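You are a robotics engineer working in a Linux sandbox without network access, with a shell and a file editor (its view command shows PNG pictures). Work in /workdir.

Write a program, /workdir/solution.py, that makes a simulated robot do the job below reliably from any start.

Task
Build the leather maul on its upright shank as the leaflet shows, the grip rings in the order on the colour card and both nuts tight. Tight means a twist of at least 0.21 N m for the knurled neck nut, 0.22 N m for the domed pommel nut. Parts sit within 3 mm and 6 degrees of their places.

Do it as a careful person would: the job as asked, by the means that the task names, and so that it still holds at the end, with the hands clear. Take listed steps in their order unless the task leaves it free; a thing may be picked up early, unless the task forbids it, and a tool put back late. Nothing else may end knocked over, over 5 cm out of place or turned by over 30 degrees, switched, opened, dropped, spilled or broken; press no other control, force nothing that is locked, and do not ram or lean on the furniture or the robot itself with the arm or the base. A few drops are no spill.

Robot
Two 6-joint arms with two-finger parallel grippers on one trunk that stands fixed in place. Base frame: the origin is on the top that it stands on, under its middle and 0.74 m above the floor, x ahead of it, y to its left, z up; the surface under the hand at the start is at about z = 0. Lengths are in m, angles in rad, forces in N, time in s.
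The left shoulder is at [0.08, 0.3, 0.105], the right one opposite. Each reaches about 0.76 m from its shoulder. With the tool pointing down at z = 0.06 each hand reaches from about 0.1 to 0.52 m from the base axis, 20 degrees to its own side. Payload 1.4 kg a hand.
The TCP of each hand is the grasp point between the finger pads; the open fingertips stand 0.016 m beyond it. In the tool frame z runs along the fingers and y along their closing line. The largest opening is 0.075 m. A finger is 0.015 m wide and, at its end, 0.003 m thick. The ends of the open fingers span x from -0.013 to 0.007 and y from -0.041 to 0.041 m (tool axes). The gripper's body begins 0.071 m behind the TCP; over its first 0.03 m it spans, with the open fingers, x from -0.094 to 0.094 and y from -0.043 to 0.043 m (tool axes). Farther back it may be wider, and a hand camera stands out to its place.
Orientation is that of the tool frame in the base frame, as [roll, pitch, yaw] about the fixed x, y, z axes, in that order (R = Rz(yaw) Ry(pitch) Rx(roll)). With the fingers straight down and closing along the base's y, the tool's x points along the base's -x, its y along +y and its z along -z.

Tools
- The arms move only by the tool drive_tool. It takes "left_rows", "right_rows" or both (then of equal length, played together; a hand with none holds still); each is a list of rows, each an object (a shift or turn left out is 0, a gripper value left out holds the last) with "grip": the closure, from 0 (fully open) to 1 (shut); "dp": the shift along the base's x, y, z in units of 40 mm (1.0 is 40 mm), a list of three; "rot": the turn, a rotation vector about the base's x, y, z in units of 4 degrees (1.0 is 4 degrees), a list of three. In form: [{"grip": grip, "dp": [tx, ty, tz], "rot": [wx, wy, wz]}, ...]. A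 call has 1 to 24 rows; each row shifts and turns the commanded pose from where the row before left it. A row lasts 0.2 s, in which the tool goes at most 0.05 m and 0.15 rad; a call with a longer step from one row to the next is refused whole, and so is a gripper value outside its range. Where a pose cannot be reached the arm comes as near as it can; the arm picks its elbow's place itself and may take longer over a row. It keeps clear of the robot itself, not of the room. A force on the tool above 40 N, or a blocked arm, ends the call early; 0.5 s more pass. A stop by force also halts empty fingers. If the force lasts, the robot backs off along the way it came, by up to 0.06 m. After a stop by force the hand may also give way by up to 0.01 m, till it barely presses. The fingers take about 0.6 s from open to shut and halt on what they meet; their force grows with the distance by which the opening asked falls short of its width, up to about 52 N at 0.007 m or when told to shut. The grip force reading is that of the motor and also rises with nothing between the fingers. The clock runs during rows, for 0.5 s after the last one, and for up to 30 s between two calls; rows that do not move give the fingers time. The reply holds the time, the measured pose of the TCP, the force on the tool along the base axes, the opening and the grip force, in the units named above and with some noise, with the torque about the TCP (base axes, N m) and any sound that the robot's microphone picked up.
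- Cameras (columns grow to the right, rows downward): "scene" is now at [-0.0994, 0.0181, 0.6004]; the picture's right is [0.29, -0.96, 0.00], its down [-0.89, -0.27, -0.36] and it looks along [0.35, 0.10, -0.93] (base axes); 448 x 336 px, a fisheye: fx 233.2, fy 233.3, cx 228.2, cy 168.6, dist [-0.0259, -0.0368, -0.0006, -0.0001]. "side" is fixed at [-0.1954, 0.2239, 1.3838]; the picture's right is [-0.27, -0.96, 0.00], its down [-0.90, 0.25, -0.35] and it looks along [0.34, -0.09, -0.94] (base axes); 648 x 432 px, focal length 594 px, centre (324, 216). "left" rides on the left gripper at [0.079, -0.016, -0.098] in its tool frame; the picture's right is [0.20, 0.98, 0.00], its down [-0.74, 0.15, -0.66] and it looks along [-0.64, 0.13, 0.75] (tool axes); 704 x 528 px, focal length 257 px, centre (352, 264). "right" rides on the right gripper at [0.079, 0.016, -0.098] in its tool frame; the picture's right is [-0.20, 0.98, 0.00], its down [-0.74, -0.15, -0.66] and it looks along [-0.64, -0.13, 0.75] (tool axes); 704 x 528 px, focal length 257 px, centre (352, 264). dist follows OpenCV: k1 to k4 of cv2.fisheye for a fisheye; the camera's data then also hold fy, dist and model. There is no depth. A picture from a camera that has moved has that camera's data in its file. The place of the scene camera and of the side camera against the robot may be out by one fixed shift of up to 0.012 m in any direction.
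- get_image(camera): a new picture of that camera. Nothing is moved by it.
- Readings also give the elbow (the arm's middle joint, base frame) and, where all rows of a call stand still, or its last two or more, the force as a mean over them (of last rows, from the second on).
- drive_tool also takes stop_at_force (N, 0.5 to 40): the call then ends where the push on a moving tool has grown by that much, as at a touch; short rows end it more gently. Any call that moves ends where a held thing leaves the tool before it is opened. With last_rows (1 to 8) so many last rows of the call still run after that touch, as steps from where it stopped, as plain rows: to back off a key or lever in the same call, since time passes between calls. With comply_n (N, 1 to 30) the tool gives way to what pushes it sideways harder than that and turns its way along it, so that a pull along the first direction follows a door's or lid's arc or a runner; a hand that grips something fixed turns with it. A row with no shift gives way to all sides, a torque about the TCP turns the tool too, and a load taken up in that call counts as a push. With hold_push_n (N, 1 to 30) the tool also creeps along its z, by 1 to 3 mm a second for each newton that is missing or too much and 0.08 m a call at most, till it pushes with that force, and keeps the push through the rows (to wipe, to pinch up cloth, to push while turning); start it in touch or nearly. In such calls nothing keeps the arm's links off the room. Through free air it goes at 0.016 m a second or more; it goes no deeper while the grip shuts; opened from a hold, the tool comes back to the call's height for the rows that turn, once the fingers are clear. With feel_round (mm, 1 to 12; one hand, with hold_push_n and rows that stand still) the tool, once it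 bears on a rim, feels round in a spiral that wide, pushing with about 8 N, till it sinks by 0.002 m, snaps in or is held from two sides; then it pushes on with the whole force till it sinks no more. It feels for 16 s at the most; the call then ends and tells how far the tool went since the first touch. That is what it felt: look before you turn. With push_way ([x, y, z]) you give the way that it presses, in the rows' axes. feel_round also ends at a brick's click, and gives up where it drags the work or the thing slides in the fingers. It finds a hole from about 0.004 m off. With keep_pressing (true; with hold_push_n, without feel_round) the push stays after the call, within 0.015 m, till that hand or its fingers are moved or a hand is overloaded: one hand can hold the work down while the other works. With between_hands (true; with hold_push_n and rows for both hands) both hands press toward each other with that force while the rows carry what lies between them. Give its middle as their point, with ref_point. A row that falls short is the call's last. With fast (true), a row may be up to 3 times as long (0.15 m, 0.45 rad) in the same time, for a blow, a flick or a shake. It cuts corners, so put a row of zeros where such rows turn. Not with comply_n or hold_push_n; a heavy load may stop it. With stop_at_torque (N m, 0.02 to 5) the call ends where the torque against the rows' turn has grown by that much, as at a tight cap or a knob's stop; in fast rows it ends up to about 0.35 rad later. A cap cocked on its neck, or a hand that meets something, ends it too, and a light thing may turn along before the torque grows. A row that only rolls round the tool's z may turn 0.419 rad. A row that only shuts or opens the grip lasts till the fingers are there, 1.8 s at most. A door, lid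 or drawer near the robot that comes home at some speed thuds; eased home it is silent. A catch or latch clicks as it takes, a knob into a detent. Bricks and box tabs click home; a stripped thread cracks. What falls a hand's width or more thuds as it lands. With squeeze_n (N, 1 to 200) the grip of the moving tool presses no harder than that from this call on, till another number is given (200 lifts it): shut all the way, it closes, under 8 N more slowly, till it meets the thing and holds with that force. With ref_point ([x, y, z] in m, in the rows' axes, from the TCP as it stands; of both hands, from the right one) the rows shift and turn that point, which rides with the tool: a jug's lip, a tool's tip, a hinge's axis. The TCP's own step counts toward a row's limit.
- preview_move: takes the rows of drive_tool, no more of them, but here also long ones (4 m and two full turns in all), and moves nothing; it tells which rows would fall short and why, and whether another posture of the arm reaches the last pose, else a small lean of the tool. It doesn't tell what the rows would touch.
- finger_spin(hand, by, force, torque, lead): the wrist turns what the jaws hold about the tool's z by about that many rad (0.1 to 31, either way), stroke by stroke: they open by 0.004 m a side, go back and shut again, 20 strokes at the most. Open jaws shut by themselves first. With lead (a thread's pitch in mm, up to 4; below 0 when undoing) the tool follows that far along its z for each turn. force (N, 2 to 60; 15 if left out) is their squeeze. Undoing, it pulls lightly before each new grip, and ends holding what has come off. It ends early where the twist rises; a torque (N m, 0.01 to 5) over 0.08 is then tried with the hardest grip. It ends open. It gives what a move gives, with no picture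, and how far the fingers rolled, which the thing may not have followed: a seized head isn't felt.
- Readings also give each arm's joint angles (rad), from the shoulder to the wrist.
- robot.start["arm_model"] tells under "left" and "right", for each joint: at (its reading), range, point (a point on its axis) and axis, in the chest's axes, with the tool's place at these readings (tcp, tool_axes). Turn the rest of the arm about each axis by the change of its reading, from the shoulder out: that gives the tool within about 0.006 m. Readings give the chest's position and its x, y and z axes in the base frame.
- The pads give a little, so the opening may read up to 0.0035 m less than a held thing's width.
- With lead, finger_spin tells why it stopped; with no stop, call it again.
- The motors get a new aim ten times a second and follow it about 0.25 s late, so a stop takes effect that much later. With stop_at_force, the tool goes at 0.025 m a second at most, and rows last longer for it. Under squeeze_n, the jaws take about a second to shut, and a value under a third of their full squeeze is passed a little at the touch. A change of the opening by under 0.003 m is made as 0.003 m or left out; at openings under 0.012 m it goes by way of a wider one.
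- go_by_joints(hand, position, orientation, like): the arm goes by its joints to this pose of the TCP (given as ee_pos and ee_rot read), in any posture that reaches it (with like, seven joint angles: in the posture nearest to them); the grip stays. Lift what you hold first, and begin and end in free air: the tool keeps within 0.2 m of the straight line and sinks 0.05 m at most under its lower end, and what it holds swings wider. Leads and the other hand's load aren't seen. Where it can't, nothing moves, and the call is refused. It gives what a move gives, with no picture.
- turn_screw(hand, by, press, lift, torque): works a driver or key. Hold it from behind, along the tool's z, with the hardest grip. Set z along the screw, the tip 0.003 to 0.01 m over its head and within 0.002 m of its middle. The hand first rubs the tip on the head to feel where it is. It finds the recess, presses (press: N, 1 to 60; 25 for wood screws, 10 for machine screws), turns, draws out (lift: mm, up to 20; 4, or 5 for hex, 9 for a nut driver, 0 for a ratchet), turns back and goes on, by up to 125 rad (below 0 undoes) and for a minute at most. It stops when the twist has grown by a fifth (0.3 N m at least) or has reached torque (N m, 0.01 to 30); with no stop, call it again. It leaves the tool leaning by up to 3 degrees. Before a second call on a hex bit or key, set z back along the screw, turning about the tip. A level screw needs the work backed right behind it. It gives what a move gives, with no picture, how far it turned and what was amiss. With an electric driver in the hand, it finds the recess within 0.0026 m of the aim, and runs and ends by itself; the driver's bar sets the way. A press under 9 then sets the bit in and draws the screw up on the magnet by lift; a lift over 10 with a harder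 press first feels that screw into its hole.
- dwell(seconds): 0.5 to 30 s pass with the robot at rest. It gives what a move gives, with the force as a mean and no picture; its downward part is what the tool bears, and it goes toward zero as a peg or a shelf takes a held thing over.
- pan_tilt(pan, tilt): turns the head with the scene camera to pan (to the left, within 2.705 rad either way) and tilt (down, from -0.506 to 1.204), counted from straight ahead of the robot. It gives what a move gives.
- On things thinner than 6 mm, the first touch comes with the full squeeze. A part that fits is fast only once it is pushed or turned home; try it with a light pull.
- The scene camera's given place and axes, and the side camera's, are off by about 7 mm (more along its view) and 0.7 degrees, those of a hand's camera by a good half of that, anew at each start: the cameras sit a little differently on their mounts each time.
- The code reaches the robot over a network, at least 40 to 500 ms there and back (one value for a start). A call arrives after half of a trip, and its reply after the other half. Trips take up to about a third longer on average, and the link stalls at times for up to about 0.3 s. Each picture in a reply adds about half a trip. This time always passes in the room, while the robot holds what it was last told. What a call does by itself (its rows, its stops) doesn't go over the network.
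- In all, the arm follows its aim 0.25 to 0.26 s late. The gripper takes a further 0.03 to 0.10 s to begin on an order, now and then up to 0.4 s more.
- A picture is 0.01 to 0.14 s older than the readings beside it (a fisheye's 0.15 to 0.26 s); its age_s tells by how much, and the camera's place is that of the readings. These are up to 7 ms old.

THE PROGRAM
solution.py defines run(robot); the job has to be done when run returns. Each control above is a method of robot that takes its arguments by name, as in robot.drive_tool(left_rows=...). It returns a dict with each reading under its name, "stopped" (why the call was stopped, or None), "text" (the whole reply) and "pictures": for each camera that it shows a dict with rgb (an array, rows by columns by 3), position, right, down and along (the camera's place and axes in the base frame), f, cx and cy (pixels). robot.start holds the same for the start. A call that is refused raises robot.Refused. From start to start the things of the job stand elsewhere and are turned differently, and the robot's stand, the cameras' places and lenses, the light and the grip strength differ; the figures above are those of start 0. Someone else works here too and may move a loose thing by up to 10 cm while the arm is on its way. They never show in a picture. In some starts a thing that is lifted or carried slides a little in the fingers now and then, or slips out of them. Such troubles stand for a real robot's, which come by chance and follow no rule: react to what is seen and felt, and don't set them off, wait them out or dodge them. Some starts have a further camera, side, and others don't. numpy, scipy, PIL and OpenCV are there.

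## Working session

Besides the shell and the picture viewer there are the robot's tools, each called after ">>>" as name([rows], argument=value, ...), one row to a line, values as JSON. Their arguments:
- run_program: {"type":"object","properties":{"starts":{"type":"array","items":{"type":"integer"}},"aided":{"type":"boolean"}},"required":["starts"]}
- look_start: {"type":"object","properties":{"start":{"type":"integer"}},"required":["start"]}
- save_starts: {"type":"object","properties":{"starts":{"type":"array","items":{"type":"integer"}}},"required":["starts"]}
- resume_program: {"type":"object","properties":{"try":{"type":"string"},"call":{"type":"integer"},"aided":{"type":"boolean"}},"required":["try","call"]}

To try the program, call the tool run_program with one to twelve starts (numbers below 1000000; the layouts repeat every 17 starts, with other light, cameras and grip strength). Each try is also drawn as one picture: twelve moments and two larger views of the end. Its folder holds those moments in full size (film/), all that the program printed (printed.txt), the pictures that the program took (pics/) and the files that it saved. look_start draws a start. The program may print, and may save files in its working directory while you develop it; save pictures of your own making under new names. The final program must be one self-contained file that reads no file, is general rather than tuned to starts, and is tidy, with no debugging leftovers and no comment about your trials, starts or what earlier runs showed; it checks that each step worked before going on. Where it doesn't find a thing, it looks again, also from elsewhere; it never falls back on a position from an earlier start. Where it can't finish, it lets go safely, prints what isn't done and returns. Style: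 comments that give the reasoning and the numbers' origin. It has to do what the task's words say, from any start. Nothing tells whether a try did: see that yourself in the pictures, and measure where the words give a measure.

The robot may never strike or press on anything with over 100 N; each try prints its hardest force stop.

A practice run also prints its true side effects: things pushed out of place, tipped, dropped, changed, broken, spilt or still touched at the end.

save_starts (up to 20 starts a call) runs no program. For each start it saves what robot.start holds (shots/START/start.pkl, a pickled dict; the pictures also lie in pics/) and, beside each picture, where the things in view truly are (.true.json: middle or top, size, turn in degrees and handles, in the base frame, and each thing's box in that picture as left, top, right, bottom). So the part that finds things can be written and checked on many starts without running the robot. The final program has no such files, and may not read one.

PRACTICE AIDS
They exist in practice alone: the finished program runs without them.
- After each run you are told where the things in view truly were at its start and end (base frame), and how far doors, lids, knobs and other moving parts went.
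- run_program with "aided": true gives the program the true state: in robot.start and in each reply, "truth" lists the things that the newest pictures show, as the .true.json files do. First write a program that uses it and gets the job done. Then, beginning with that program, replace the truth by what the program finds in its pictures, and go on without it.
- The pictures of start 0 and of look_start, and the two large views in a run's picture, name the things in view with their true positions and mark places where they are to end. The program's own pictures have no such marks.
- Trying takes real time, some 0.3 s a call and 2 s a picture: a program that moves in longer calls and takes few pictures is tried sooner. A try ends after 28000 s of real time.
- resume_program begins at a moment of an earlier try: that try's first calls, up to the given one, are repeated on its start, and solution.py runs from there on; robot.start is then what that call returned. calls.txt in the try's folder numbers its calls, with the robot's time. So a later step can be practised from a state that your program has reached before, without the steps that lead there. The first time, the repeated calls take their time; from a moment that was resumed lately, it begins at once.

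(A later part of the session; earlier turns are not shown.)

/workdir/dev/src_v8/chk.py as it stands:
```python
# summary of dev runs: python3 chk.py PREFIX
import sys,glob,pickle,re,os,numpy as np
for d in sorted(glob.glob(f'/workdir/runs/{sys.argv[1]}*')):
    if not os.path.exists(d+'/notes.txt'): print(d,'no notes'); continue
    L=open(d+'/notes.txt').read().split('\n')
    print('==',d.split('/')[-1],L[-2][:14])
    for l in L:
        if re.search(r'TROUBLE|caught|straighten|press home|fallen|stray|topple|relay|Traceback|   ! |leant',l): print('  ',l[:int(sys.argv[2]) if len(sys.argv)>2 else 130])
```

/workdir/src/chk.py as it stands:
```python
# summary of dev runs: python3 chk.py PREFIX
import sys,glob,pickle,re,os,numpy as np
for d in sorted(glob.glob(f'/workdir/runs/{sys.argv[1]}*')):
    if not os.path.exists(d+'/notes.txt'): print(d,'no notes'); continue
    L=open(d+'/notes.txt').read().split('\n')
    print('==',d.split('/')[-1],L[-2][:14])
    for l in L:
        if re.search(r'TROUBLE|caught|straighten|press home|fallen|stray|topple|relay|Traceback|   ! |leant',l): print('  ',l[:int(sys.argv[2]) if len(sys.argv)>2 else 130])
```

>>> run_program(starts=[243,244,245,246,247,248,249,250,251,252,253,254], aided=true)

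```text
start 243: the program ran to its end; ended at 1478 s after 920 calls; force stops 0; side effects: none; picture: runs/056_start243/film.png
truly, at the start (base frame, m): maul head middle [0.294, 0.128, 0.03], turned -82.0 degrees; wide brass washer middle [0.128, 0.069, 0.004], turned 164.0 degrees; leather grip ring middle [0.152, -0.152, 0.005], turned -142.0 degrees; leather grip ring middle [0.268, 0.417, 0.005], turned -33.0 degrees; leather grip ring middle [0.274, -0.249, 0.005], turned -50.0 degrees; leather grip ring middle [0.442, 0.256, 0.005], turned 35.0 degrees; leather grip ring middle [0.27, 0.274, 0.005], turned -180.0 degrees; leather grip ring middle [0.236, 0.008, 0.005], turned 116.0 degrees; leather grip ring middle [0.34, 0.237, 0.005], turned -122.0 degrees; leather grip ring middle [0.153, -0.086, 0.005], turned 150.0 degrees; leather grip ring middle [0.181, 0.163, 0.005], turned -40.0 degrees; small brass washer middle [0.352, -0.085, 0.004], turned 10.0 degrees; knurled neck nut middle [0.408, -0.046, 0.007], turned -16.0 degrees; domed pommel nut middle [0.283, -0.128, 0.011], turned 178.0 degrees; leaflet middle [0.558, -0.312, 0.133], turned -92.0 degrees; colour card middle [0.575, 0.171, 0.068], turned -74.0 degrees
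truly, at the end (base frame, m): maul head middle [0.33, 0.009, 0.05], turned -89.0 degrees; wide brass washer middle [0.329, 0.01, 0.084], turned -169.0 degrees; leather grip ring middle [0.33, 0.01, 0.107], turned -111.0 degrees; leather grip ring middle [0.33, 0.01, 0.177], turned -121.0 degrees; leather grip ring middle [0.33, 0.01, 0.167], turned -32.0 degrees; leather grip ring middle [0.33, 0.01, 0.137], turned -7.0 degrees; leather grip ring middle [0.33, 0.01, 0.147], turned 118.0 degrees; leather grip ring middle [0.33, 0.01, 0.157], turned 108.0 degrees; leather grip ring middle [0.33, 0.01, 0.127], turned -157.0 degrees; leather grip ring middle [0.33, 0.01, 0.117], turned 178.0 degrees; leather grip ring middle [0.33, 0.01, 0.187], turned -68.0 degrees; small brass washer middle [0.33, 0.01, 0.195], turned -15.0 degrees; knurled neck nut middle [0.33, 0.01, 0.095], turned -31.0 degrees; domed pommel nut middle [0.33, 0.01, 0.21], turned 169.0 degrees; leaflet middle [0.558, -0.312, 0.133], turned -92.0 degrees; maul shank middle [0.33, 0.01, 0.11], turned -91.0 degrees
Trying again: the pommel nut is no longer where it was.
end [1477.5, 920] 93 974

start 244: the program ran to its end; ended at 1341 s after 826 calls; force stops 0; side effects: none; picture: runs/056_start244/film.png
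truly, at the start (base frame, m): maul head middle [0.162, 0.064, 0.03], turned 75.0 degrees; wide brass washer middle [0.395, 0.264, 0.004], turned 158.0 degrees; leather grip ring middle [0.323, -0.263, 0.005], turned -38.0 degrees; leather grip ring middle [0.397, 0.137, 0.005], turned -122.0 degrees; leather grip ring middle [0.114, -0.009, 0.005], turned 37.0 degrees; leather grip ring middle [0.214, -0.024, 0.005], turned 87.0 degrees; leather grip ring middle [0.35, 0.344, 0.005], turned 14.0 degrees; leather grip ring middle [0.337, -0.329, 0.005], turned 51.0 degrees; leather grip ring middle [0.418, -0.055, 0.005], turned 92.0 degrees; leather grip ring middle [0.327, -0.173, 0.005], turned -138.0 degrees; leather grip ring middle [0.318, 0.139, 0.005], turned 140.0 degrees; small brass washer middle [0.233, -0.269, 0.004], turned 4.0 degrees; knurled neck nut middle [0.248, -0.081, 0.007], turned -115.0 degrees; domed pommel nut middle [0.06, -0.112, 0.011], turned -163.0 degrees; colour card middle [0.516, 0.211, 0.068], turned -87.0 degrees; leaflet middle [0.599, -0.24, 0.133], turned -90.0 degrees
truly, at the end (base frame, m): maul head middle [0.33, 0.011, 0.05], turned 48.0 degrees; wide brass washer middle [0.33, 0.011, 0.084], turned 125.0 degrees; leather grip ring middle [0.33, 0.01, 0.157], turned -32.0 degrees; leather grip ring middle [0.33, 0.01, 0.117], turned -145.0 degrees; leather grip ring middle [0.33, 0.01, 0.167], turned -74.0 degrees; leather grip ring middle [0.33, 0.01, 0.107], turned 102.0 degrees; leather grip ring middle [0.33, 0.01, 0.147], turned -44.0 degrees; leather grip ring middle [0.329, 0.01, 0.137], turned 104.0 degrees; leather grip ring middle [0.33, 0.01, 0.127], turned 105.0 degrees; leather grip ring middle [0.33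, 0.01, 0.177], turned -127.0 degrees; leather grip ring middle [0.33, 0.01, 0.187], turned 122.0 degrees; small brass washer middle [0.33, 0.01, 0.195], turned 90.0 degrees; knurled neck nut middle [0.33, 0.01, 0.095], turned -138.0 degrees; domed pommel nut middle [0.33, 0.01, 0.21], turned 159.0 degrees; colour card middle [0.516, 0.211, 0.068], turned -87.0 degrees; maul shank middle [0.33, 0.01, 0.11], turned -91.0 degrees
Trying again: the ring is no longer where it was.
end [1340.6, 826] 93 853

start 245: the program ran to its end; ended at 1551 s after 900 calls; force stops 0; side effects: none; picture: runs/056_start245/film.png
truly, at the start (base frame, m): maul head middle [0.464, 0.027, 0.03], turned 13.0 degrees; wide brass washer middle [0.158, 0.102, 0.004], turned -156.0 degrees; leather grip ring middle [0.387, -0.152, 0.005], turned -38.0 degrees; leather grip ring middle [0.312, 0.249, 0.005], turned -111.0 degrees; leather grip ring middle [0.396, -0.26, 0.005], turned -89.0 degrees; leather grip ring middle [0.539, 0.009, 0.005], turned -180.0 degrees; leather grip ring middle [0.349, 0.362, 0.005], turned 84.0 degrees; leather grip ring middle [0.289, 0.192, 0.005], turned -26.0 degrees; leather grip ring middle [0.379, -0.074, 0.005], turned 47.0 degrees; leather grip ring middle [0.189, -0.16, 0.005], turned 89.0 degrees; leather grip ring middle [0.235, -0.038, 0.005], turned 5.0 degrees; small brass washer middle [0.226, 0.093, 0.004], turned -123.0 degrees; knurled neck nut middle [0.23, -0.289, 0.007], turned -180.0 degrees; domed pommel nut middle [0.116, -0.04, 0.011], turned -104.0 degrees; leaflet middle [0.58, -0.269, 0.133], turned -93.0 degrees; colour card middle [0.61, 0.246, 0.068], turned -87.0 degrees
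truly, at the end (base frame, m): maul head middle [0.33, 0.01, 0.05], turned -2.0 degrees; wide brass washer middle [0.33, 0.01, 0.084], turned -175.0 degrees; leather grip ring middle [0.33, 0.01, 0.137], turned -14.0 degrees; leather grip ring middle [0.33, 0.01, 0.117], turned -150.0 degrees; leather grip ring middle [0.33, 0.011, 0.127], turned -50.0 degrees; leather grip ring middle [0.33, 0.01, 0.157], turned -176.0 degrees; leather grip ring middle [0.33, 0.01, 0.147], turned 25.0 degrees; leather grip ring middle [0.33, 0.01, 0.107], turned -43.0 degrees; leather grip ring middle [0.33, 0.01, 0.167], turned -5.0 degrees; leather grip ring middle [0.33, 0.01, 0.177], turned 112.0 degrees; leather grip ring middle [0.33, 0.01, 0.187], turned -7.0 degrees; small brass washer middle [0.33, 0.01, 0.195], turned -152.0 degrees; knurled neck nut middle [0.33, 0.01, 0.095], turned -106.0 degrees; domed pommel nut middle [0.33, 0.01, 0.21], turned -87.0 degrees; leaflet middle [0.58, -0.269, 0.133], turned -93.0 degrees; maul shank middle [0.33, 0.01, 0.11], turned -91.0 degrees
Trying again: the fingers did not close on the small washer.
end [1551.3, 900] 105 989

start 246: the program ran to its end; ended at 1700 s after 839 calls; force stops 0; side effects: none; picture: runs/056_start246/film.png
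truly, at the start (base frame, m): maul head middle [0.347, 0.121, 0.03], turned 58.0 degrees; wide brass washer middle [0.083, -0.099, 0.004], turned 16.0 degrees; leather grip ring middle [0.115, -0.471, 0.005], turned -175.0 degrees; leather grip ring middle [0.203, -0.077, 0.005], turned -100.0 degrees; leather grip ring middle [0.398, -0.526, 0.005], turned -161.0 degrees; leather grip ring middle [0.22, -0.163, 0.005], turned 14.0 degrees; leather grip ring middle [0.458, -0.116, 0.005], turned 98.0 degrees; leather grip ring middle [0.272, -0.322, 0.005], turned 104.0 degrees; leather grip ring middle [0.295, -0.018, 0.005], turned -15.0 degrees; leather grip ring middle [0.343, -0.297, 0.005], turned -129.0 degrees; leather grip ring middle [0.539, -0.137, 0.005], turned 167.0 degrees; small brass washer middle [0.308, -0.521, 0.004], turned -162.0 degrees; knurled neck nut middle [0.456, -0.205, 0.007], turned -53.0 degrees; domed pommel nut middle [0.392, -0.387, 0.011], turned 69.0 degrees; maul shank middle [0.33, -0.19, 0.11], turned -90.0 degrees; colour card middle [0.472, 0.081, 0.068], turned -78.0 degrees
truly, at the end (base frame, m): maul head middle [0.329, -0.19, 0.05], turned 16.0 degrees; wide brass washer middle [0.33, -0.19, 0.084], turned -82.0 degrees; leather grip ring middle [0.33, -0.19, 0.157], turned -10.0 degrees; leather grip ring middle [0.33, -0.189, 0.117], turned -149.0 degrees; leather grip ring middle [0.33, -0.19, 0.167], turned -109.0 degrees; leather grip ring middle [0.33, -0.19, 0.137], turned 36.0 degrees; leather grip ring middle [0.33, -0.19, 0.147], turned 120.0 degrees; leather grip ring middle [0.33, -0.19, 0.107], turned 151.0 degrees; leather grip ring middle [0.33, -0.19, 0.127], turned -44.0 degrees; leather grip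 ring middle [0.33, -0.19, 0.177], turned -146.0 degrees; leather grip ring middle [0.33, -0.19, 0.187], turned 166.0 degrees; small brass washer middle [0.33, -0.19, 0.195], turned -105.0 degrees; knurled neck nut middle [0.33, -0.19, 0.095], turned -85.0 degrees; domed pommel nut middle [0.33, -0.19, 0.21], turned 76.0 degrees; maul shank middle [0.33, -0.19, 0.11], turned -91.0 degrees
end [1699.8, 839] 86 1024

start 247: the program ran to its end; ended at 1594 s after 895 calls; force stops 0; side effects: none; picture: runs/056_start247/film.png
truly, at the start (base frame, m): maul head middle [0.387, -0.168, 0.03], turned -8.0 degrees; wide brass washer middle [0.226, 0.26, 0.004], turned -120.0 degrees; leather grip ring middle [0.448, -0.382, 0.005], turned 78.0 degrees; leather grip ring middle [0.446, 0.135, 0.005], turned 10.0 degrees; leather grip ring middle [0.407, 0.017, 0.005], turned 156.0 degrees; leather grip ring middle [0.41, -0.065, 0.005], turned -147.0 degrees; leather grip ring middle [0.368, 0.195, 0.005], turned 118.0 degrees; leather grip ring middle [0.456, -0.247, 0.005], turned 153.0 degrees; leather grip ring middle [0.135, 0.007, 0.005], turned 22.0 degrees; leather grip ring middle [0.27, -0.125, 0.005], turned 166.0 degrees; leather grip ring middle [0.235, 0.171, 0.005], turned 148.0 degrees; small brass washer middle [0.294, 0.119, 0.004], turned 20.0 degrees; knurled neck nut middle [0.368, -0.295, 0.007], turned 108.0 degrees; domed pommel nut middle [0.143, -0.079, 0.011], turned -36.0 degrees; colour card middle [0.482, 0.279, 0.068], turned -102.0 degrees; leaflet middle [0.599, -0.24, 0.133], turned -90.0 degrees
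truly, at the end (base frame, m): maul head middle [0.33, 0.009, 0.05], turned 17.0 degrees; wide brass washer middle [0.33, 0.01, 0.084], turned 104.0 degrees; leather grip ring middle [0.33, 0.01, 0.137], turned 124.0 degrees; leather grip ring middle [0.33, 0.01, 0.177], turned -101.0 degrees; leather grip ring middle [0.33, 0.01, 0.167], turned 68.0 degrees; leather grip ring middle [0.33, 0.01, 0.157], turned 147.0 degrees; leather grip ring middle [0.331, 0.01, 0.147], turned 88.0 degrees; leather grip ring middle [0.33, 0.01, 0.107], turned -167.0 degrees; leather grip ring middle [0.33, 0.01, 0.127], turned 50.0 degrees; leather grip ring middle [0.33, 0.01, 0.117], turned -179.0 degrees; leather grip ring middle [0.33, 0.01, 0.187], turned 123.0 degrees; small brass washer middle [0.33, 0.01, 0.195], turned 6.0 degrees; knurled neck nut middle [0.33, 0.01, 0.095], turned 137.0 degrees; domed pommel nut middle [0.33, 0.01, 0.21], turned -24.0 degrees; colour card middle [0.482, 0.279, 0.068], turned -102.0 degrees; maul shank middle [0.33, 0.01, 0.11], turned -91.0 degrees
Trying again: the head is no longer where it was.
Trying again: the fingers did not close on the ring.
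end [1593.9, 895] 95 1018

start 248: the program ran to its end; ended at 1597 s after 846 calls; force stops 0; side effects: none; picture: runs/056_start248/film.png
truly, at the start (base frame, m): maul head middle [0.387, 0.275, 0.03], turned -87.0 degrees; wide brass washer middle [0.27, 0.169, 0.004], turned -90.0 degrees; leather grip ring middle [0.23, -0.092, 0.005], turned -176.0 degrees; leather grip ring middle [0.233, 0.089, 0.005], turned -10.0 degrees; leather grip ring middle [0.256, -0.031, 0.005], turned -129.0 degrees; leather grip ring middle [0.306, 0.363, 0.005], turned -43.0 degrees; leather grip ring middle [0.174, 0.084, 0.005], turned -129.0 degrees; leather grip ring middle [0.434, 0.086, 0.005], turned -39.0 degrees; leather grip ring middle [0.51, 0.27, 0.005], turned -70.0 degrees; leather grip ring middle [0.497, 0.117, 0.005], turned 120.0 degrees; leather grip ring middle [0.135, 0.205, 0.005], turned 90.0 degrees; small brass washer middle [0.403, -0.052, 0.004], turned -39.0 degrees; knurled neck nut middle [0.414, 0.145, 0.007], turned 173.0 degrees; domed pommel nut middle [0.132, -0.071, 0.011], turned -152.0 degrees; leaflet middle [0.573, -0.231, 0.133], turned -89.0 degrees; colour card middle [0.62, 0.218, 0.068], turned -103.0 degrees
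truly, at the end (base frame, m): maul head middle [0.33, 0.061, 0.05], turned -124.0 degrees; wide brass washer middle [0.33, 0.061, 0.084], turned -90.0 degrees; leather grip ring middle [0.33, 0.06, 0.137], turned -153.0 degrees; leather grip ring middle [0.33, 0.06, 0.177], turned 3.0 degrees; leather grip ring middle [0.331, 0.06, 0.127], turned -133.0 degrees; leather grip ring middle [0.33, 0.06, 0.107], turned -103.0 degrees; leather grip ring middle [0.33, 0.061, 0.147], turned -139.0 degrees; leather grip ring middle [0.33, 0.061, 0.157], turned -74.0 degrees; leather grip ring middle [0.33, 0.061, 0.167], turned -111.0 degrees; leather grip ring middle [0.33, 0.06, 0.117], turned 99.0 degrees; leather grip ring middle [0.33, 0.06, 0.187], turned 11.0 degrees; small brass washer middle [0.33, 0.061, 0.195], turned -28.0 degrees; knurled neck nut middle [0.33, 0.06, 0.095], turned 127.0 degrees; domed pommel nut middle [0.33, 0.06, 0.21], turned -137.0 degrees; maul shank middle [0.33, 0.06, 0.11], turned -91.0 degrees; leaflet middle [0.573, -0.231, 0.133], turned -89.0 degrees
end [1596.9, 846] 88 1001

start 249: the program ran to its end; ended at 1494 s after 852 calls; force stops 0; side effects: none; picture: runs/056_start249/film.png
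truly, at the start (base frame, m): maul head middle [0.24, 0.085, 0.03], turned -54.0 degrees; wide brass washer middle [0.423, 0.137, 0.004], turned -96.0 degrees; leather grip ring middle [0.206, -0.326, 0.005], turned -14.0 degrees; leather grip ring middle [0.502, 0.216, 0.005], turned -112.0 degrees; leather grip ring middle [0.273, -0.178, 0.005], turned 121.0 degrees; leather grip ring middle [0.351, 0.281, 0.005], turned -110.0 degrees; leather grip ring middle [0.344, 0.349, 0.005], turned 68.0 degrees; leather grip ring middle [0.431, -0.168, 0.005], turned 67.0 degrees; leather grip ring middle [0.357, -0.163, 0.005], turned -98.0 degrees; leather grip ring middle [0.312, -0.241, 0.005], turned 131.0 degrees; leather grip ring middle [0.398, 0.204, 0.005], turned -157.0 degrees; small brass washer middle [0.398, -0.081, 0.004], turned 158.0 degrees; knurled neck nut middle [0.158, -0.26, 0.007], turned -112.0 degrees; domed pommel nut middle [0.423, 0.035, 0.011], turned -88.0 degrees; leaflet middle [0.594, -0.218, 0.133], turned -91.0 degrees; colour card middle [0.626, 0.14, 0.068], turned -98.0 degrees
truly, at the end (base frame, m): maul head middle [0.33, 0.01, 0.05], turned -80.0 degrees; wide brass washer middle [0.33, 0.011, 0.084], turned -98.0 degrees; leather grip ring middle [0.33, 0.01, 0.157], turned -34.0 degrees; leather grip ring middle [0.33, 0.01, 0.117], turned -150.0 degrees; leather grip ring middle [0.33, 0.01, 0.167], turned 137.0 degrees; leather grip ring middle [0.331, 0.01, 0.137], turned -163.0 degrees; leather grip ring middle [0.33, 0.01, 0.147], turned 7.0 degrees; leather grip ring middle [0.331, 0.01, 0.107], turned 97.0 degrees; leather grip ring middle [0.331, 0.01, 0.127], turned -89.0 degrees; leather grip ring middle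 [0.33, 0.01, 0.177], turned 164.0 degrees; leather grip ring middle [0.33, 0.01, 0.187], turned 167.0 degrees; small brass washer middle [0.33, 0.01, 0.195], turned 128.0 degrees; knurled neck nut middle [0.33, 0.01, 0.095], turned 62.0 degrees; domed pommel nut middle [0.33, 0.01, 0.21], turned -42.0 degrees; maul shank middle [0.33, 0.01, 0.11], turned -91.0 degrees
end [1494.4, 852] 94 939

start 250: the program ran to its end; ended at 1600 s after 864 calls; force stops 0; side effects: none; picture: runs/056_start250/film.png
truly, at the start (base frame, m): maul head middle [0.377, 0.168, 0.03], turned 76.0 degrees; wide brass washer middle [0.263, 0.327, 0.004], turned -28.0 degrees; leather grip ring middle [0.258, 0.092, 0.005], turned -47.0 degrees; leather grip ring middle [0.15, -0.083, 0.005], turned -26.0 degrees; leather grip ring middle [0.348, -0.114, 0.005], turned -39.0 degrees; leather grip ring middle [0.465, 0.166, 0.005], turned -109.0 degrees; leather grip ring middle [0.533, 0.093, 0.005], turned -179.0 degrees; leather grip ring middle [0.14, 0.195, 0.005], turned -62.0 degrees; leather grip ring middle [0.384, -0.206, 0.005], turned 47.0 degrees; leather grip ring middle [0.425, 0.072, 0.005], turned 155.0 degrees; small brass washer middle [0.281, -0.128, 0.004], turned 41.0 degrees; knurled neck nut middle [0.208, 0.15, 0.007], turned -16.0 degrees; domed pommel nut middle [0.181, 0.069, 0.011], turned -71.0 degrees; leaflet middle [0.578, -0.242, 0.133], turned -88.0 degrees; colour card middle [0.612, 0.227, 0.068], turned -87.0 degrees; maul shank middle [0.33, 0.01, 0.11], turned -90.0 degrees
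truly, at the end (base frame, m): maul head middle [0.33, 0.01, 0.05], turned 34.0 degrees; wide brass washer middle [0.33, 0.01, 0.084], turned 49.0 degrees; leather grip ring middle [0.33, 0.01, 0.157], turned -102.0 degrees; leather grip ring middle [0.33, 0.01, 0.117], turned -47.0 degrees; leather grip ring middle [0.329, 0.01, 0.127], turned 4.0 degrees; leather grip ring middle [0.33, 0.01, 0.107], turned -24.0 degrees; leather grip ring middle [0.33, 0.011, 0.147], turned -140.0 degrees; leather grip ring middle [0.33, 0.01, 0.137], turned 142.0 degrees; leather grip ring middle [0.33, 0.011, 0.167], turned -145.0 degrees; leather grip ring middle [0.33, 0.01, 0.177], turned 78.0 degrees; leather grip ring middle [0.33, 0.01, 0.187], turned 137.0 degrees; small brass washer middle [0.329, 0.01, 0.195], turned 54.0 degrees; knurled neck nut middle [0.33, 0.01, 0.095], turned -59.0 degrees; domed pommel nut middle [0.33, 0.01, 0.21], turned -118.0 degrees; maul shank middle [0.33, 0.01, 0.11], turned -91.0 degrees; leaflet middle [0.578, -0.242, 0.133], turned -88.0 degrees
end [1600.1, 864] 98 971

start 251: the program ran to its end; ended at 1724 s after 873 calls; force stops 0; side effects: none; picture: runs/056_start251/film.png
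truly, at the start (base frame, m): maul head middle [0.162, 0.131, 0.03], turned 25.0 degrees; wide brass washer middle [0.464, -0.106, 0.004], turned 34.0 degrees; leather grip ring middle [0.139, -0.161, 0.005], turned -13.0 degrees; leather grip ring middle [0.235, -0.15, 0.005], turned -99.0 degrees; leather grip ring middle [0.402, -0.566, 0.005], turned -133.0 degrees; leather grip ring middle [0.176, -0.218, 0.005], turned -178.0 degrees; leather grip ring middle [0.409, 0.17, 0.005], turned -16.0 degrees; leather grip ring middle [0.352, -0.083, 0.005], turned -70.0 degrees; leather grip ring middle [0.197, 0.023, 0.005], turned -164.0 degrees; leather grip ring middle [0.442, -0.195, 0.005], turned -32.0 degrees; leather grip ring middle [0.369, -0.333, 0.005], turned -118.0 degrees; small brass washer middle [0.333, -0.501, 0.004], turned 174.0 degrees; knurled neck nut middle [0.225, -0.559, 0.007], turned 157.0 degrees; domed pommel nut middle [0.297, -0.337, 0.011], turned -22.0 degrees; maul shank middle [0.33, -0.19, 0.11], turned -90.0 degrees; leaflet middle [0.555, -0.499, 0.133], turned -95.0 degrees
truly, at the end (base frame, m): maul head middle [0.329, -0.19, 0.05], turned -38.0 degrees; wide brass washer middle [0.329, -0.19, 0.084], turned 32.0 degrees; leather grip ring middle [0.33, -0.19, 0.137], turned -137.0 degrees; leather grip ring middle [0.33, -0.19, 0.117], turned -83.0 degrees; leather grip ring middle [0.33, -0.19, 0.167], turned -75.0 degrees; leather grip ring middle [0.33, -0.191, 0.157], turned 82.0 degrees; leather grip ring middle [0.33, -0.19, 0.147], turned -49.0 degrees; leather grip ring middle [0.33, -0.19, 0.107], turned -15.0 degrees; leather grip ring middle [0.33, -0.19, 0.127], turned 149.0 degrees; leather grip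 ring middle [0.33, -0.19, 0.177], turned -77.0 degrees; leather grip ring middle [0.329, -0.19, 0.187], turned -93.0 degrees; small brass washer middle [0.329, -0.19, 0.195], turned -130.0 degrees; knurled neck nut middle [0.33, -0.19, 0.095], turned -145.0 degrees; domed pommel nut middle [0.33, -0.19, 0.21], turned 1.0 degrees; maul shank middle [0.33, -0.19, 0.11], turned -91.0 degrees; leaflet middle [0.555, -0.499, 0.133], turned -95.0 degrees
Trying again: the wide washer is no longer where it was.
end [1723.8, 873] 99 1023

start 252: the program ran to its end; ended at 1738 s after 910 calls; force stops 0; side effects: none; picture: runs/056_start252/film.png
truly, at the start (base frame, m): maul head middle [0.334, 0.575, 0.03], turned -81.0 degrees; wide brass washer middle [0.137, 0.498, 0.004], turned -81.0 degrees; leather grip ring middle [0.275, 0.111, 0.005], turned 138.0 degrees; leather grip ring middle [0.194, 0.195, 0.005], turned 104.0 degrees; leather grip ring middle [0.234, 0.021, 0.005], turned -177.0 degrees; leather grip ring middle [0.426, 0.491, 0.005], turned 120.0 degrees; leather grip ring middle [0.285, 0.319, 0.005], turned -43.0 degrees; leather grip ring middle [0.435, 0.334, 0.005], turned 91.0 degrees; leather grip ring middle [0.413, 0.122, 0.005], turned -151.0 degrees; leather grip ring middle [0.265, -0.039, 0.005], turned -40.0 degrees; leather grip ring middle [0.513, 0.249, 0.005], turned -86.0 degrees; small brass washer middle [0.371, -0.005, 0.004], turned 151.0 degrees; knurled neck nut middle [0.145, 0.046, 0.007], turned -118.0 degrees; domed pommel nut middle [0.35, 0.06, 0.011], turned 166.0 degrees; maul shank middle [0.33, 0.21, 0.11], turned -90.0 degrees; colour card middle [0.622, 0.416, 0.068], turned -102.0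 degrees
truly, at the end (base frame, m): maul head middle [0.331, 0.21, 0.05], turned -137.0 degrees; wide brass washer middle [0.33, 0.21, 0.084], turned -154.0 degrees; leather grip ring middle [0.33, 0.21, 0.157], turned 89.0 degrees; leather grip ring middle [0.33, 0.21, 0.117], turned 60.0 degrees; leather grip ring middle [0.33, 0.21, 0.127], turned -140.0 degrees; leather grip ring middle [0.33, 0.21, 0.107], turned 73.0 degrees; leather grip ring middle [0.33, 0.21, 0.147], turned -34.0 degrees; leather grip ring middle [0.33, 0.21, 0.137], turned 65.0 degrees; leather grip ring middle [0.33, 0.21, 0.167], turned -174.0 degrees; leather grip ring middle [0.33, 0.21, 0.177], turned -29.0 degrees; leather grip ring middle [0.33, 0.209, 0.187], turned -87.0 degrees; small brass washer middle [0.33, 0.209, 0.195], turned 172.0 degrees; knurled neck nut middle [0.33, 0.21, 0.095], turned -94.0 degrees; domed pommel nut middle [0.33, 0.21, 0.21], turned 132.0 degrees; maul shank middle [0.33, 0.21, 0.11], turned -91.0 degrees
Trying again: the left arm was stopped (stopped in row 7 (left hand): the held thing left the tool; the commanded pose is now the measured one).
Trying again: the pommel nut is no longer where it was.
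end [1737.7, 910] 96 1051

start 253: the program ran to its end; ended at 1685 s after 848 calls; force stops 0; side effects: none; picture: runs/056_start253/film.png
truly, at the start (base frame, m): maul head middle [0.231, 0.21, 0.03], turned 108.0 degrees; wide brass washer middle [0.464, 0.119, 0.004], turned -30.0 degrees; leather grip ring middle [0.167, -0.007, 0.005], turned 128.0 degrees; leather grip ring middle [0.44, -0.037, 0.005], turned 5.0 degrees; leather grip ring middle [0.246, -0.262, 0.005], turned -122.0 degrees; leather grip ring middle [0.387, 0.157, 0.005], turned -128.0 degrees; leather grip ring middle [0.373, 0.313, 0.005], turned 167.0 degrees; leather grip ring middle [0.224, -0.093, 0.005], turned -162.0 degrees; leather grip ring middle [0.219, 0.095, 0.005], turned -29.0 degrees; leather grip ring middle [0.302, -0.102, 0.005], turned 98.0 degrees; leather grip ring middle [0.39, -0.125, 0.005], turned -160.0 degrees; small brass washer middle [0.356, -0.225, 0.004], turned -47.0 degrees; knurled neck nut middle [0.311, -0.165, 0.007], turned -178.0 degrees; domed pommel nut middle [0.251, -0.182, 0.011], turned -158.0 degrees; colour card middle [0.579, 0.253, 0.068], turned -85.0 degrees; leaflet middle [0.599, -0.24, 0.133], turned -90.0 degrees
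truly, at the end (base frame, m): maul head middle [0.33, 0.01, 0.05], turned 99.0 degrees; wide brass washer middle [0.331, 0.01, 0.084], turned -147.0 degrees; leather grip ring middle [0.33, 0.01, 0.157], turned 150.0 degrees; leather grip ring middle [0.33, 0.01, 0.177], turned 25.0 degrees; leather grip ring middle [0.33, 0.01, 0.167], turned -100.0 degrees; leather grip ring middle [0.33, 0.01, 0.137], turned -151.0 degrees; leather grip ring middle [0.33, 0.01, 0.147], turned 116.0 degrees; leather grip ring middle [0.331, 0.01, 0.107], turned -142.0 degrees; leather grip ring middle [0.33, 0.011, 0.127], turned -12.0 degrees; leather grip ring middle [0.33, 0.01, 0.117], turned 108.0 degrees; leather grip ring middle [0.33, 0.01, 0.187], turned -178.0 degrees; small brass washer middle [0.33, 0.01, 0.195], turned -13.0 degrees; knurled neck nut middle [0.33, 0.01, 0.095], turned 175.0 degrees; domed pommel nut middle [0.33, 0.01, 0.21], turned -168.0 degrees; maul shank middle [0.33, 0.01, 0.11], turned -91.0 degrees; leaflet middle [0.599, -0.24, 0.133], turned -90.0 degrees
Trying again: the right arm was stopped (stopped in row 4 (right hand): the held thing left the tool; the commanded pose is now the measured one).
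end [1685.2, 848] 93 1101

start 254: the program ran to its end; ended at 2008 s after 963 calls; force stops 0; side effects: none; picture: runs/056_start254/film.png
truly, at the start (base frame, m): maul head middle [0.142, 0.083, 0.03], turned 40.0 degrees; wide brass washer middle [0.389, 0.019, 0.004], turned -51.0 degrees; leather grip ring middle [0.409, -0.365, 0.005], turned 28.0 degrees; leather grip ring middle [0.313, 0.195, 0.005], turned -167.0 degrees; leather grip ring middle [0.293, -0.433, 0.005], turned 78.0 degrees; leather grip ring middle [0.234, 0.093, 0.005], turned -127.0 degrees; leather grip ring middle [0.304, -0.004, 0.005], turned -169.0 degrees; leather grip ring middle [0.154, -0.37, 0.005], turned 29.0 degrees; leather grip ring middle [0.407, 0.117, 0.005], turned -51.0 degrees; leather grip ring middle [0.248, -0.047, 0.005], turned -175.0 degrees; leather grip ring middle [0.441, -0.075, 0.005], turned -21.0 degrees; small brass washer middle [0.15, -0.222, 0.004], turned 87.0 degrees; knurled neck nut middle [0.25, -0.332, 0.007], turned -109.0 degrees; domed pommel nut middle [0.27, -0.505, 0.011], turned 19.0 degrees; leaflet middle [0.549, -0.39, 0.133], turned -90.0 degrees; maul shank middle [0.28, -0.14, 0.11], turned -90.0 degrees
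truly, at the end (base frame, m): maul head middle [0.28, -0.14, 0.05], turned 81.0 degrees; wide brass washer middle [0.279, -0.14, 0.084], turned 131.0 degrees; leather grip ring middle [0.28, -0.14, 0.137], turned 57.0 degrees; leather grip ring middle [0.28, -0.14, 0.117], turned 150.0 degrees; leather grip ring middle [0.281, -0.14, 0.167], turned 137.0 degrees; leather grip ring middle [0.28, -0.14, 0.107], turned -135.0 degrees; leather grip ring middle [0.28, -0.14, 0.147], turned 175.0 degrees; leather grip ring middle [0.28, -0.14, 0.157], turned -165.0 degrees; leather grip ring middle [0.28, -0.139, 0.127], turned -88.0 degrees; leather grip ring middle [0.281, -0.14, 0.177], turned -174.0 degrees; leather grip ring middle [0.281, -0.14, 0.187], turned -45.0 degrees; small brass washer middle [0.281, -0.14, 0.195], turned 39.0 degrees; knurled neck nut middle [0.28, -0.14, 0.095], turned -50.0 degrees; domed pommel nut middle [0.28, -0.14, 0.21], turned 74.0 degrees; maul shank middle [0.28, -0.14, 0.11], turned -91.0 degrees; leaflet middle [0.549, -0.39, 0.133], turned -90.0 degrees
end [2008.1, 963] 104 1175
```

```bash
cd /workdir/src; export OMP_NUM_THREADS=1; python3 chk.py 056 230 | head -40; grep -h "finger score" ../runs/056*/notes.txt | cut -c1-110
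```

```text
== 056_start243 [1472s #917]  
   [166s #94] caught [ 2.62  2.79 77.63] 12.29 [-1.7 -1.8  4.8]
   [200s #114] straighten 7.7
   [213s #120] straighten 7.7
   [223s #123] straighten 7.5
   [1140s #724] TROUBLE the pommel nut is no longer where it was
== 056_start244 [1335s #823]  
   [667s #402] relay [ 0.32 -0.26] [ 0.4  -0.24] [-41.27 -35.   -73.99 -35.  ]
   [718s #433] TROUBLE the ring is no longer where it was
== 056_start245 [1545s #897]  
   [176s #91] caught [ 2.43 -1.97 61.26] 11.97 [-2.7  2.8  6.1]
   [208s #110] straighten 7.4
   [218s #113] straighten 7.6
   [228s #116] straighten 7.4
   [1131s #660] TROUBLE the fingers did not close on the small washer
== 056_start246 [1694s #836]  
== 056_start247 [1587s #892]  
   [108s #49] relay [ 0.39 -0.17] [ 0.3  -0.22] [ 92.23 -20.   -65.57 -20.  ]
   [117s #54] TROUBLE the head is no longer where it was
   [188s #97] caught [ 3.72  2.99 76.49] 11.746 [-2.8 -2.2  3.8]
   [223s #116] straighten 7.6
   [232s #119] straighten 7.6
   [243s #123] straighten 7.6
   [838s #463] TROUBLE the fingers did not close on the ring
   [1006s #565] relay [0.41 0.02] [0.36 0.16] [ 31.26  10.   -32.02  10.  ]
== 056_start248 [1590s #843]  
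== 056_start249 [1488s #849]  
   [242s #130] relay [ 0.16 -0.26] [ 0.2  -0.24] [ -5.72 -28.    93.18 -28.  ]
== 056_start250 [1593s #861]  
   [178s #84] caught [ 3.22 -1.79 76.02] 11.529 [-1.3  1.2  3.7]
   [212s #102] straighten 7.4
   [223s #105] straighten 7.4
   [235s #109] straighten 7.4
   [941s #505] relay [ 0.13 -0.32] [ 0.2 -0.3] [-43.79 -35.   -76.96 -35.  ]
== 056_start251 [1717s #869]  
   [197s #90] caught [ 1.67  0.95 76.21] 7.773 [-1.1 -0.5  0.8]
   [234s #108] straighten 7.5
   [245s #111] straighten 7.2
   [257s #115] straighten 7.5
   [313s #138] TROUBLE the wide washer is no longer where it was
[56s #29] finger score 0.999 [-4.54  2.35  9.51] [-0.12  0.2   0.09]
[90s #47] finger score 0.99 [-2.79 -2.93 -2.36] [-0.5  -0.04 -0.02]
[64s #30] finger score 0.999 [-4.38 -1.51  5.1 ] [ 0.02 -0.39 -0.04]
[101s #48] finger score 0.989 [-4.63 -1.28  3.83] [-0.16 -0.27  0.05]
[66s #31] finger score 1.0 [-1.89  1.95  7.65] [ 0.4   0.06 -0.1 ]
[109s #50] finger score 0.886 [ 3.12 -3.25 -4.01] [ 0.12  0.15 -0.1 ]
[58s #25] finger score 0.996 [ 1.53 -1.15 -2.11] [-0.11  0.36 -0.11]
[114s #46] finger score 0.919 [ 2.    3.3  -3.07] [-0.37  0.14 -0.09]
[56s #28] finger score 0.997 [ 1.74 -3.42 -3.98] [-0.33  0.25 -0.23]
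[99s #46] finger score 0.999 [  5.81   3.03 -11.89] [ 0.01 -0.04 -0.  ]
[64s #29] finger score 1.0 [-1.7 -1.1  4.3] [0.26 0.44 0.24]
[114s #50] finger score 0.989 [-1.54  1.12 -0.77] [ 0.22 -0.12 -0.12]
[68s #29] finger score 0.998 [-2.31  3.4  -0.  ] [-0.15  0.16  0.23]
[107s #46] finger score 0.96 [1.89 0.   2.36] [ 0.27 -0.11  0.32]
[57s #28] finger score 0.999 [-4.89 -2.3   0.05] [-0.43  0.26  0.16]
[115s #49] finger score 0.998 [ 0.3   1.67 -0.06] [-0.13 -0.14  0.11]
[66s #33] finger score 1.0 [ 0.87 -0.78 -2.97] [-0.22  0.68 -0.03]
[124s #55] finger score 0.994 [-1.17  2.43  0.03] [-0.1  -0.13 -0.16]
[84s #33] finger score 0.997 [3.16 2.25 1.27] [0.24 0.14 0.21]
[119s #49] finger score 0.895 [-5.69  3.7   2.45] [-0.15  0.47 -0.15]
[78s #30] finger score 0.998 [ 0.27 -1.05 -4.39] [ 0.01  0.26 -0.05]
[128s #51] finger score 0.981 [ 2.03  5.07 -5.6 ] [ 0.32  0.15 -0.16]
[52s #24] finger score 1.0 [ 6.93 -0.   -7.86] [-0.23  0.35 -0.03]
[124s #47] finger score 1.0 [ 3.32  2.46 -3.82] [-0.13  0.17  0.22]
```

```bash
cd /workdir/src; sed -n 262,400p p7_job.py
```

```text
        """Move a part to where it can be taken to the shank from; False if there is no way."""
        plan = self.relay_plan(thing, better_than, axis)
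        if plan:
            arm, here, there = plan
            note('relay', thing.xy, there[0], np.array([*here, *there[1:]]) / DEG)  # dev
            self.take(arm, thing, *here, index)
            self.set_down(arm, *there)
        return bool(plan)

    def push_plans(self, thing, centre, ways):
        """Merit, arm, tool axes, the fingertips' first and last place and the part's goal for each way of
        pushing it: a flat part to any side, one on edge along its axis and three quarters of the way up."""
        room, shape, flat = self.room, thing.shape, ways is COMPASS
        behind, travel = (shape.radius + 0.014, 2 * shape.radius) if flat else (shape.middle + 0.02, shape.radius + 0.005)
        for way in ways:
            start, end, goal = centre + np.outer([-behind, shape.radius, travel], way)
            for p in start, end:
                bottom = max(room.floor(p, RING), centre[2] - shape.middle)
                p[2] = bottom + RING.hold if flat else centre[2] + shape.radius / 2
            # Rated 6 mm higher, the fingers do not count as touching what they slide on.
            first, last = ([(0, p[2] + rise, 0) for rise in (0.006, LIFT)] for p in (start, end))
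            # It should end with space round it, and not stray toward the table's edge.
            cramped = np.clip(1 - (room.distance(at_height(goal, 0), thing) - shape.radius) / 0.025, 0, 2)
            astray = max(norm(goal[:2] - room.plate.xy) - 0.15, 0)
            for arm in room.arms:
                yaws, merits = self.best_yaws(arm, start[:2], first, ANY_SLANTS, 0, None if flat else thing)
                merits = np.minimum(merits, self.rate(arm, end, last, yaws, ANY_SLANTS, 0, thing))
                k = merits.argmax()
                if merits[k] > -0.2:
                    merit = min(merits[k], 0.5) + self.novelty(arm, start[:2], yaws[k], ANY_SLANTS[k])
                    yield merit - cramped / 2 - 3 * astray, arm, aim(yaws[k], ANY_SLANTS[k]), start, end, goal[:2]

    def push(self, thing, centre, ways=COMPASS):
        """With shut fingers, push a flat part out of a tight spot, or one on edge over."""
        plans = list(self.push_plans(thing, centre, ways))
        if not plans:
            self.dare()
            raise Trouble(f"the {thing.shape.name} is out of reach")
        _, arm, R, start, end, goal = max(plans, key=lambda plan: plan[0])
        note('topple', arm.hand, centre, len(ways), start, end)  # dev
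        self.tried.append((arm, start[:2], R))
        path = np.array([start + LIFT * UP, start, end, end + LIFT * UP]) - R @ FINGERTIPS
        self.grip(arm, 0)
        self.go(arm, arm.solve(path[0], R)[0])
        self.settle(arm, path[0], R, 0.003, 2)
        self.settle(arm, path[1], R, 0.002, 2)
        self.forget(thing)
        self.slide(arm, path[2], R, step=0.006)
        self.slide(arm, path[3], R)
        self.lost_at = goal
        self.room.add(Thing(goal, thing.shape, 0.04))
        self.grip(arm, FULL_GAP)

    def put_right(self, index, near, reach):
        """See whether a part has fallen on edge or onto the plate within `reach` of a place, and if so
        get it flat onto free table."""
        room = self.room
        views, shape = self.surround(near), (room.missing(index) or [ORDER[index]])[0]
        score, centre, axis = room.fallen(views, shape, near, reach) if views else (0, UP, UP)
        note('fallen', len(views), score, centre, axis)  # dev
        flat, thing = axis[2] > 0.5, Thing(centre[:2], shape, 0.04)
        in_order = centre[2] < shape.middle + 0.002 and any(t and norm(t.xy - thing.xy) < 0.012 for t in room.assign(index))
        if score < 0.22 or in_order:
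            return False
        room.things = [t for t in room.things if norm(t.xy - thing.xy) > 0.012]
        room.add(thing)
        if shape is HEAD and not flat:
            thing.shape = LYING_HEAD
        # Where no hand can tip the head, a push may, and at least gives it another place.
        if not (self.relay(thing, 0.1) if flat else shape is HEAD and self.relay(thing, 0, axis=axis)):
            # The pommel has to fall on its base.
            self.push(thing, centre, COMPASS if flat else [-axis] if shape is POMMEL else [-axis, axis])
        return True

    # ---- threading

    def low_way(self, arm, goal, yaw, pitch, touching):
        """Postures for three legs that take the TCP to `goal` with the part level: low over the
        table, straight up and across; or None. A part that falls far onto an edge can roll off
        the table, so it is raised only near the goal, and over a bare spot."""
        p, R = arm.tool()
        first, slant = yaw + yaw_from(R, yaw), np.arctan2(R[:, 2] @ heading(R), -R[2, 2])
        spots = np.vstack([p[:2], goal[:2] + grid(*[np.arange(-0.18, 0.181, 0.02)] * 2)])
        space = self.room.distance(at_height(spots, 0)) - arm.load.shape.radius
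        order = np.argsort(norm(spots - goal[:2]) + 0.2 * norm(spots - p[:2]) - 2 * space.clip(0, 0.035))
        for spot in spots[order][space[order] > 0.015][:120]:
            for midway in (yaw, (first + yaw) / 2, first):
                corners = np.array([[*p, first, slant], [*spot, p[2] + 0.012, midway, pitch],
                                    [*spot, goal[2] + 0.01, yaw, pitch], [*goal, yaw, pitch]])
                # A row goes 0.025 m or turns 0.1 rad at most.
                counts = (norm(np.diff(corners, axis=0) / [0.025, 0.025, 0.025, 0.1, 0.1]) + 1).astype(int)
                path = np.vstack([np.linspace(a, b, count + 1)[1:] for a, b, count in zip(corners, corners[1:], counts)])
                q, room = arm.solve(path[:, :3], aim(*path[:, 3:].T))
                if room.min() > 0.03:
                    low, high = np.split(q, [counts[:2].sum()])
                    free = np.r_[self.room.clearance(arm, low, alone=True),
                                 self.room.clearance(arm, high, touching=touching, alone=True)]
                    # Only near either end may the hand have less than 12 mm to spare.
                    needed = 0.004 * np.minimum(np.arange(len(q)), np.arange(len(q), 0, -1)).clip(0, 3)
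                    if (free > needed).all():
                        return np.split(q, np.cumsum(counts)[:2])
        return None

    def carry(self, arm, goal, yaw, pitch, shank=None):
        """Bring the TCP to `goal`, which may lie just over the `shank`. The load makes the arm sag,
        so its height is put right before the last stretch, which then passes over the tip."""
        other, R, way = self.room.other(arm), aim(yaw, pitch), (arm, goal, yaw, pitch, shank)
        legs = self.low_way(*way) or self.sidestep(arm) and self.low_way(*way)
        postures = np.vstack(legs or [arm.solve(goal, R)[0]])
        self.make_way(other, postures)
        note('carry', legs and [len(leg) for leg in legs], self.room.clearance(arm, postures, touching=shank).min())  # dev
        if legs and self.room.clearance(arm, postures, touching=shank).min() > -0.002:
            beside = arm.tool(legs[1][-1])
            for leg in legs[:2]:
                self.pass_through(arm, leg)
        else:
            beside = goal - (0.07 if shank else 0) * heading(R) + 0.008 * UP, R
            self.go(arm, arm.solve(*beside)[0])
        self.settle(arm, *beside, 0.003, 2)
        self.slide(arm, goal, R, step=0.02)

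    def post_watcher(self, arm, used):
        """Bring the other hand's camera to where it sees part and rod from the side, unlike the
        `used` postures; False if there is no such place."""
        room, watcher, now = self.room, self.room.other(arm), arm.q
        p, R = arm.tool()
        lowered = arm.solve(p - 0.08 * UP, R)[0]
        points = at_height(room.plate.xy, TIP) + np.array([[0, 0, -0.03], [0, 0, 0.025]])

        def merit(ray):
            square = abs(unit(ray[:, :2]) @ R[:2, 1])
            slope = np.arcsin(-unit(ray)[:, 2])
            return (square > 0.6) * square * np.exp(-((norm(ray) - 0.17) / 0.15) ** 2 - ((slope - 0.25) / 0.5) ** 2)

        def leaves_room(q):
            arm.q = lowered
            free = room.clearance(watcher, q) > 0.02
            arm.q = now
            return free
```

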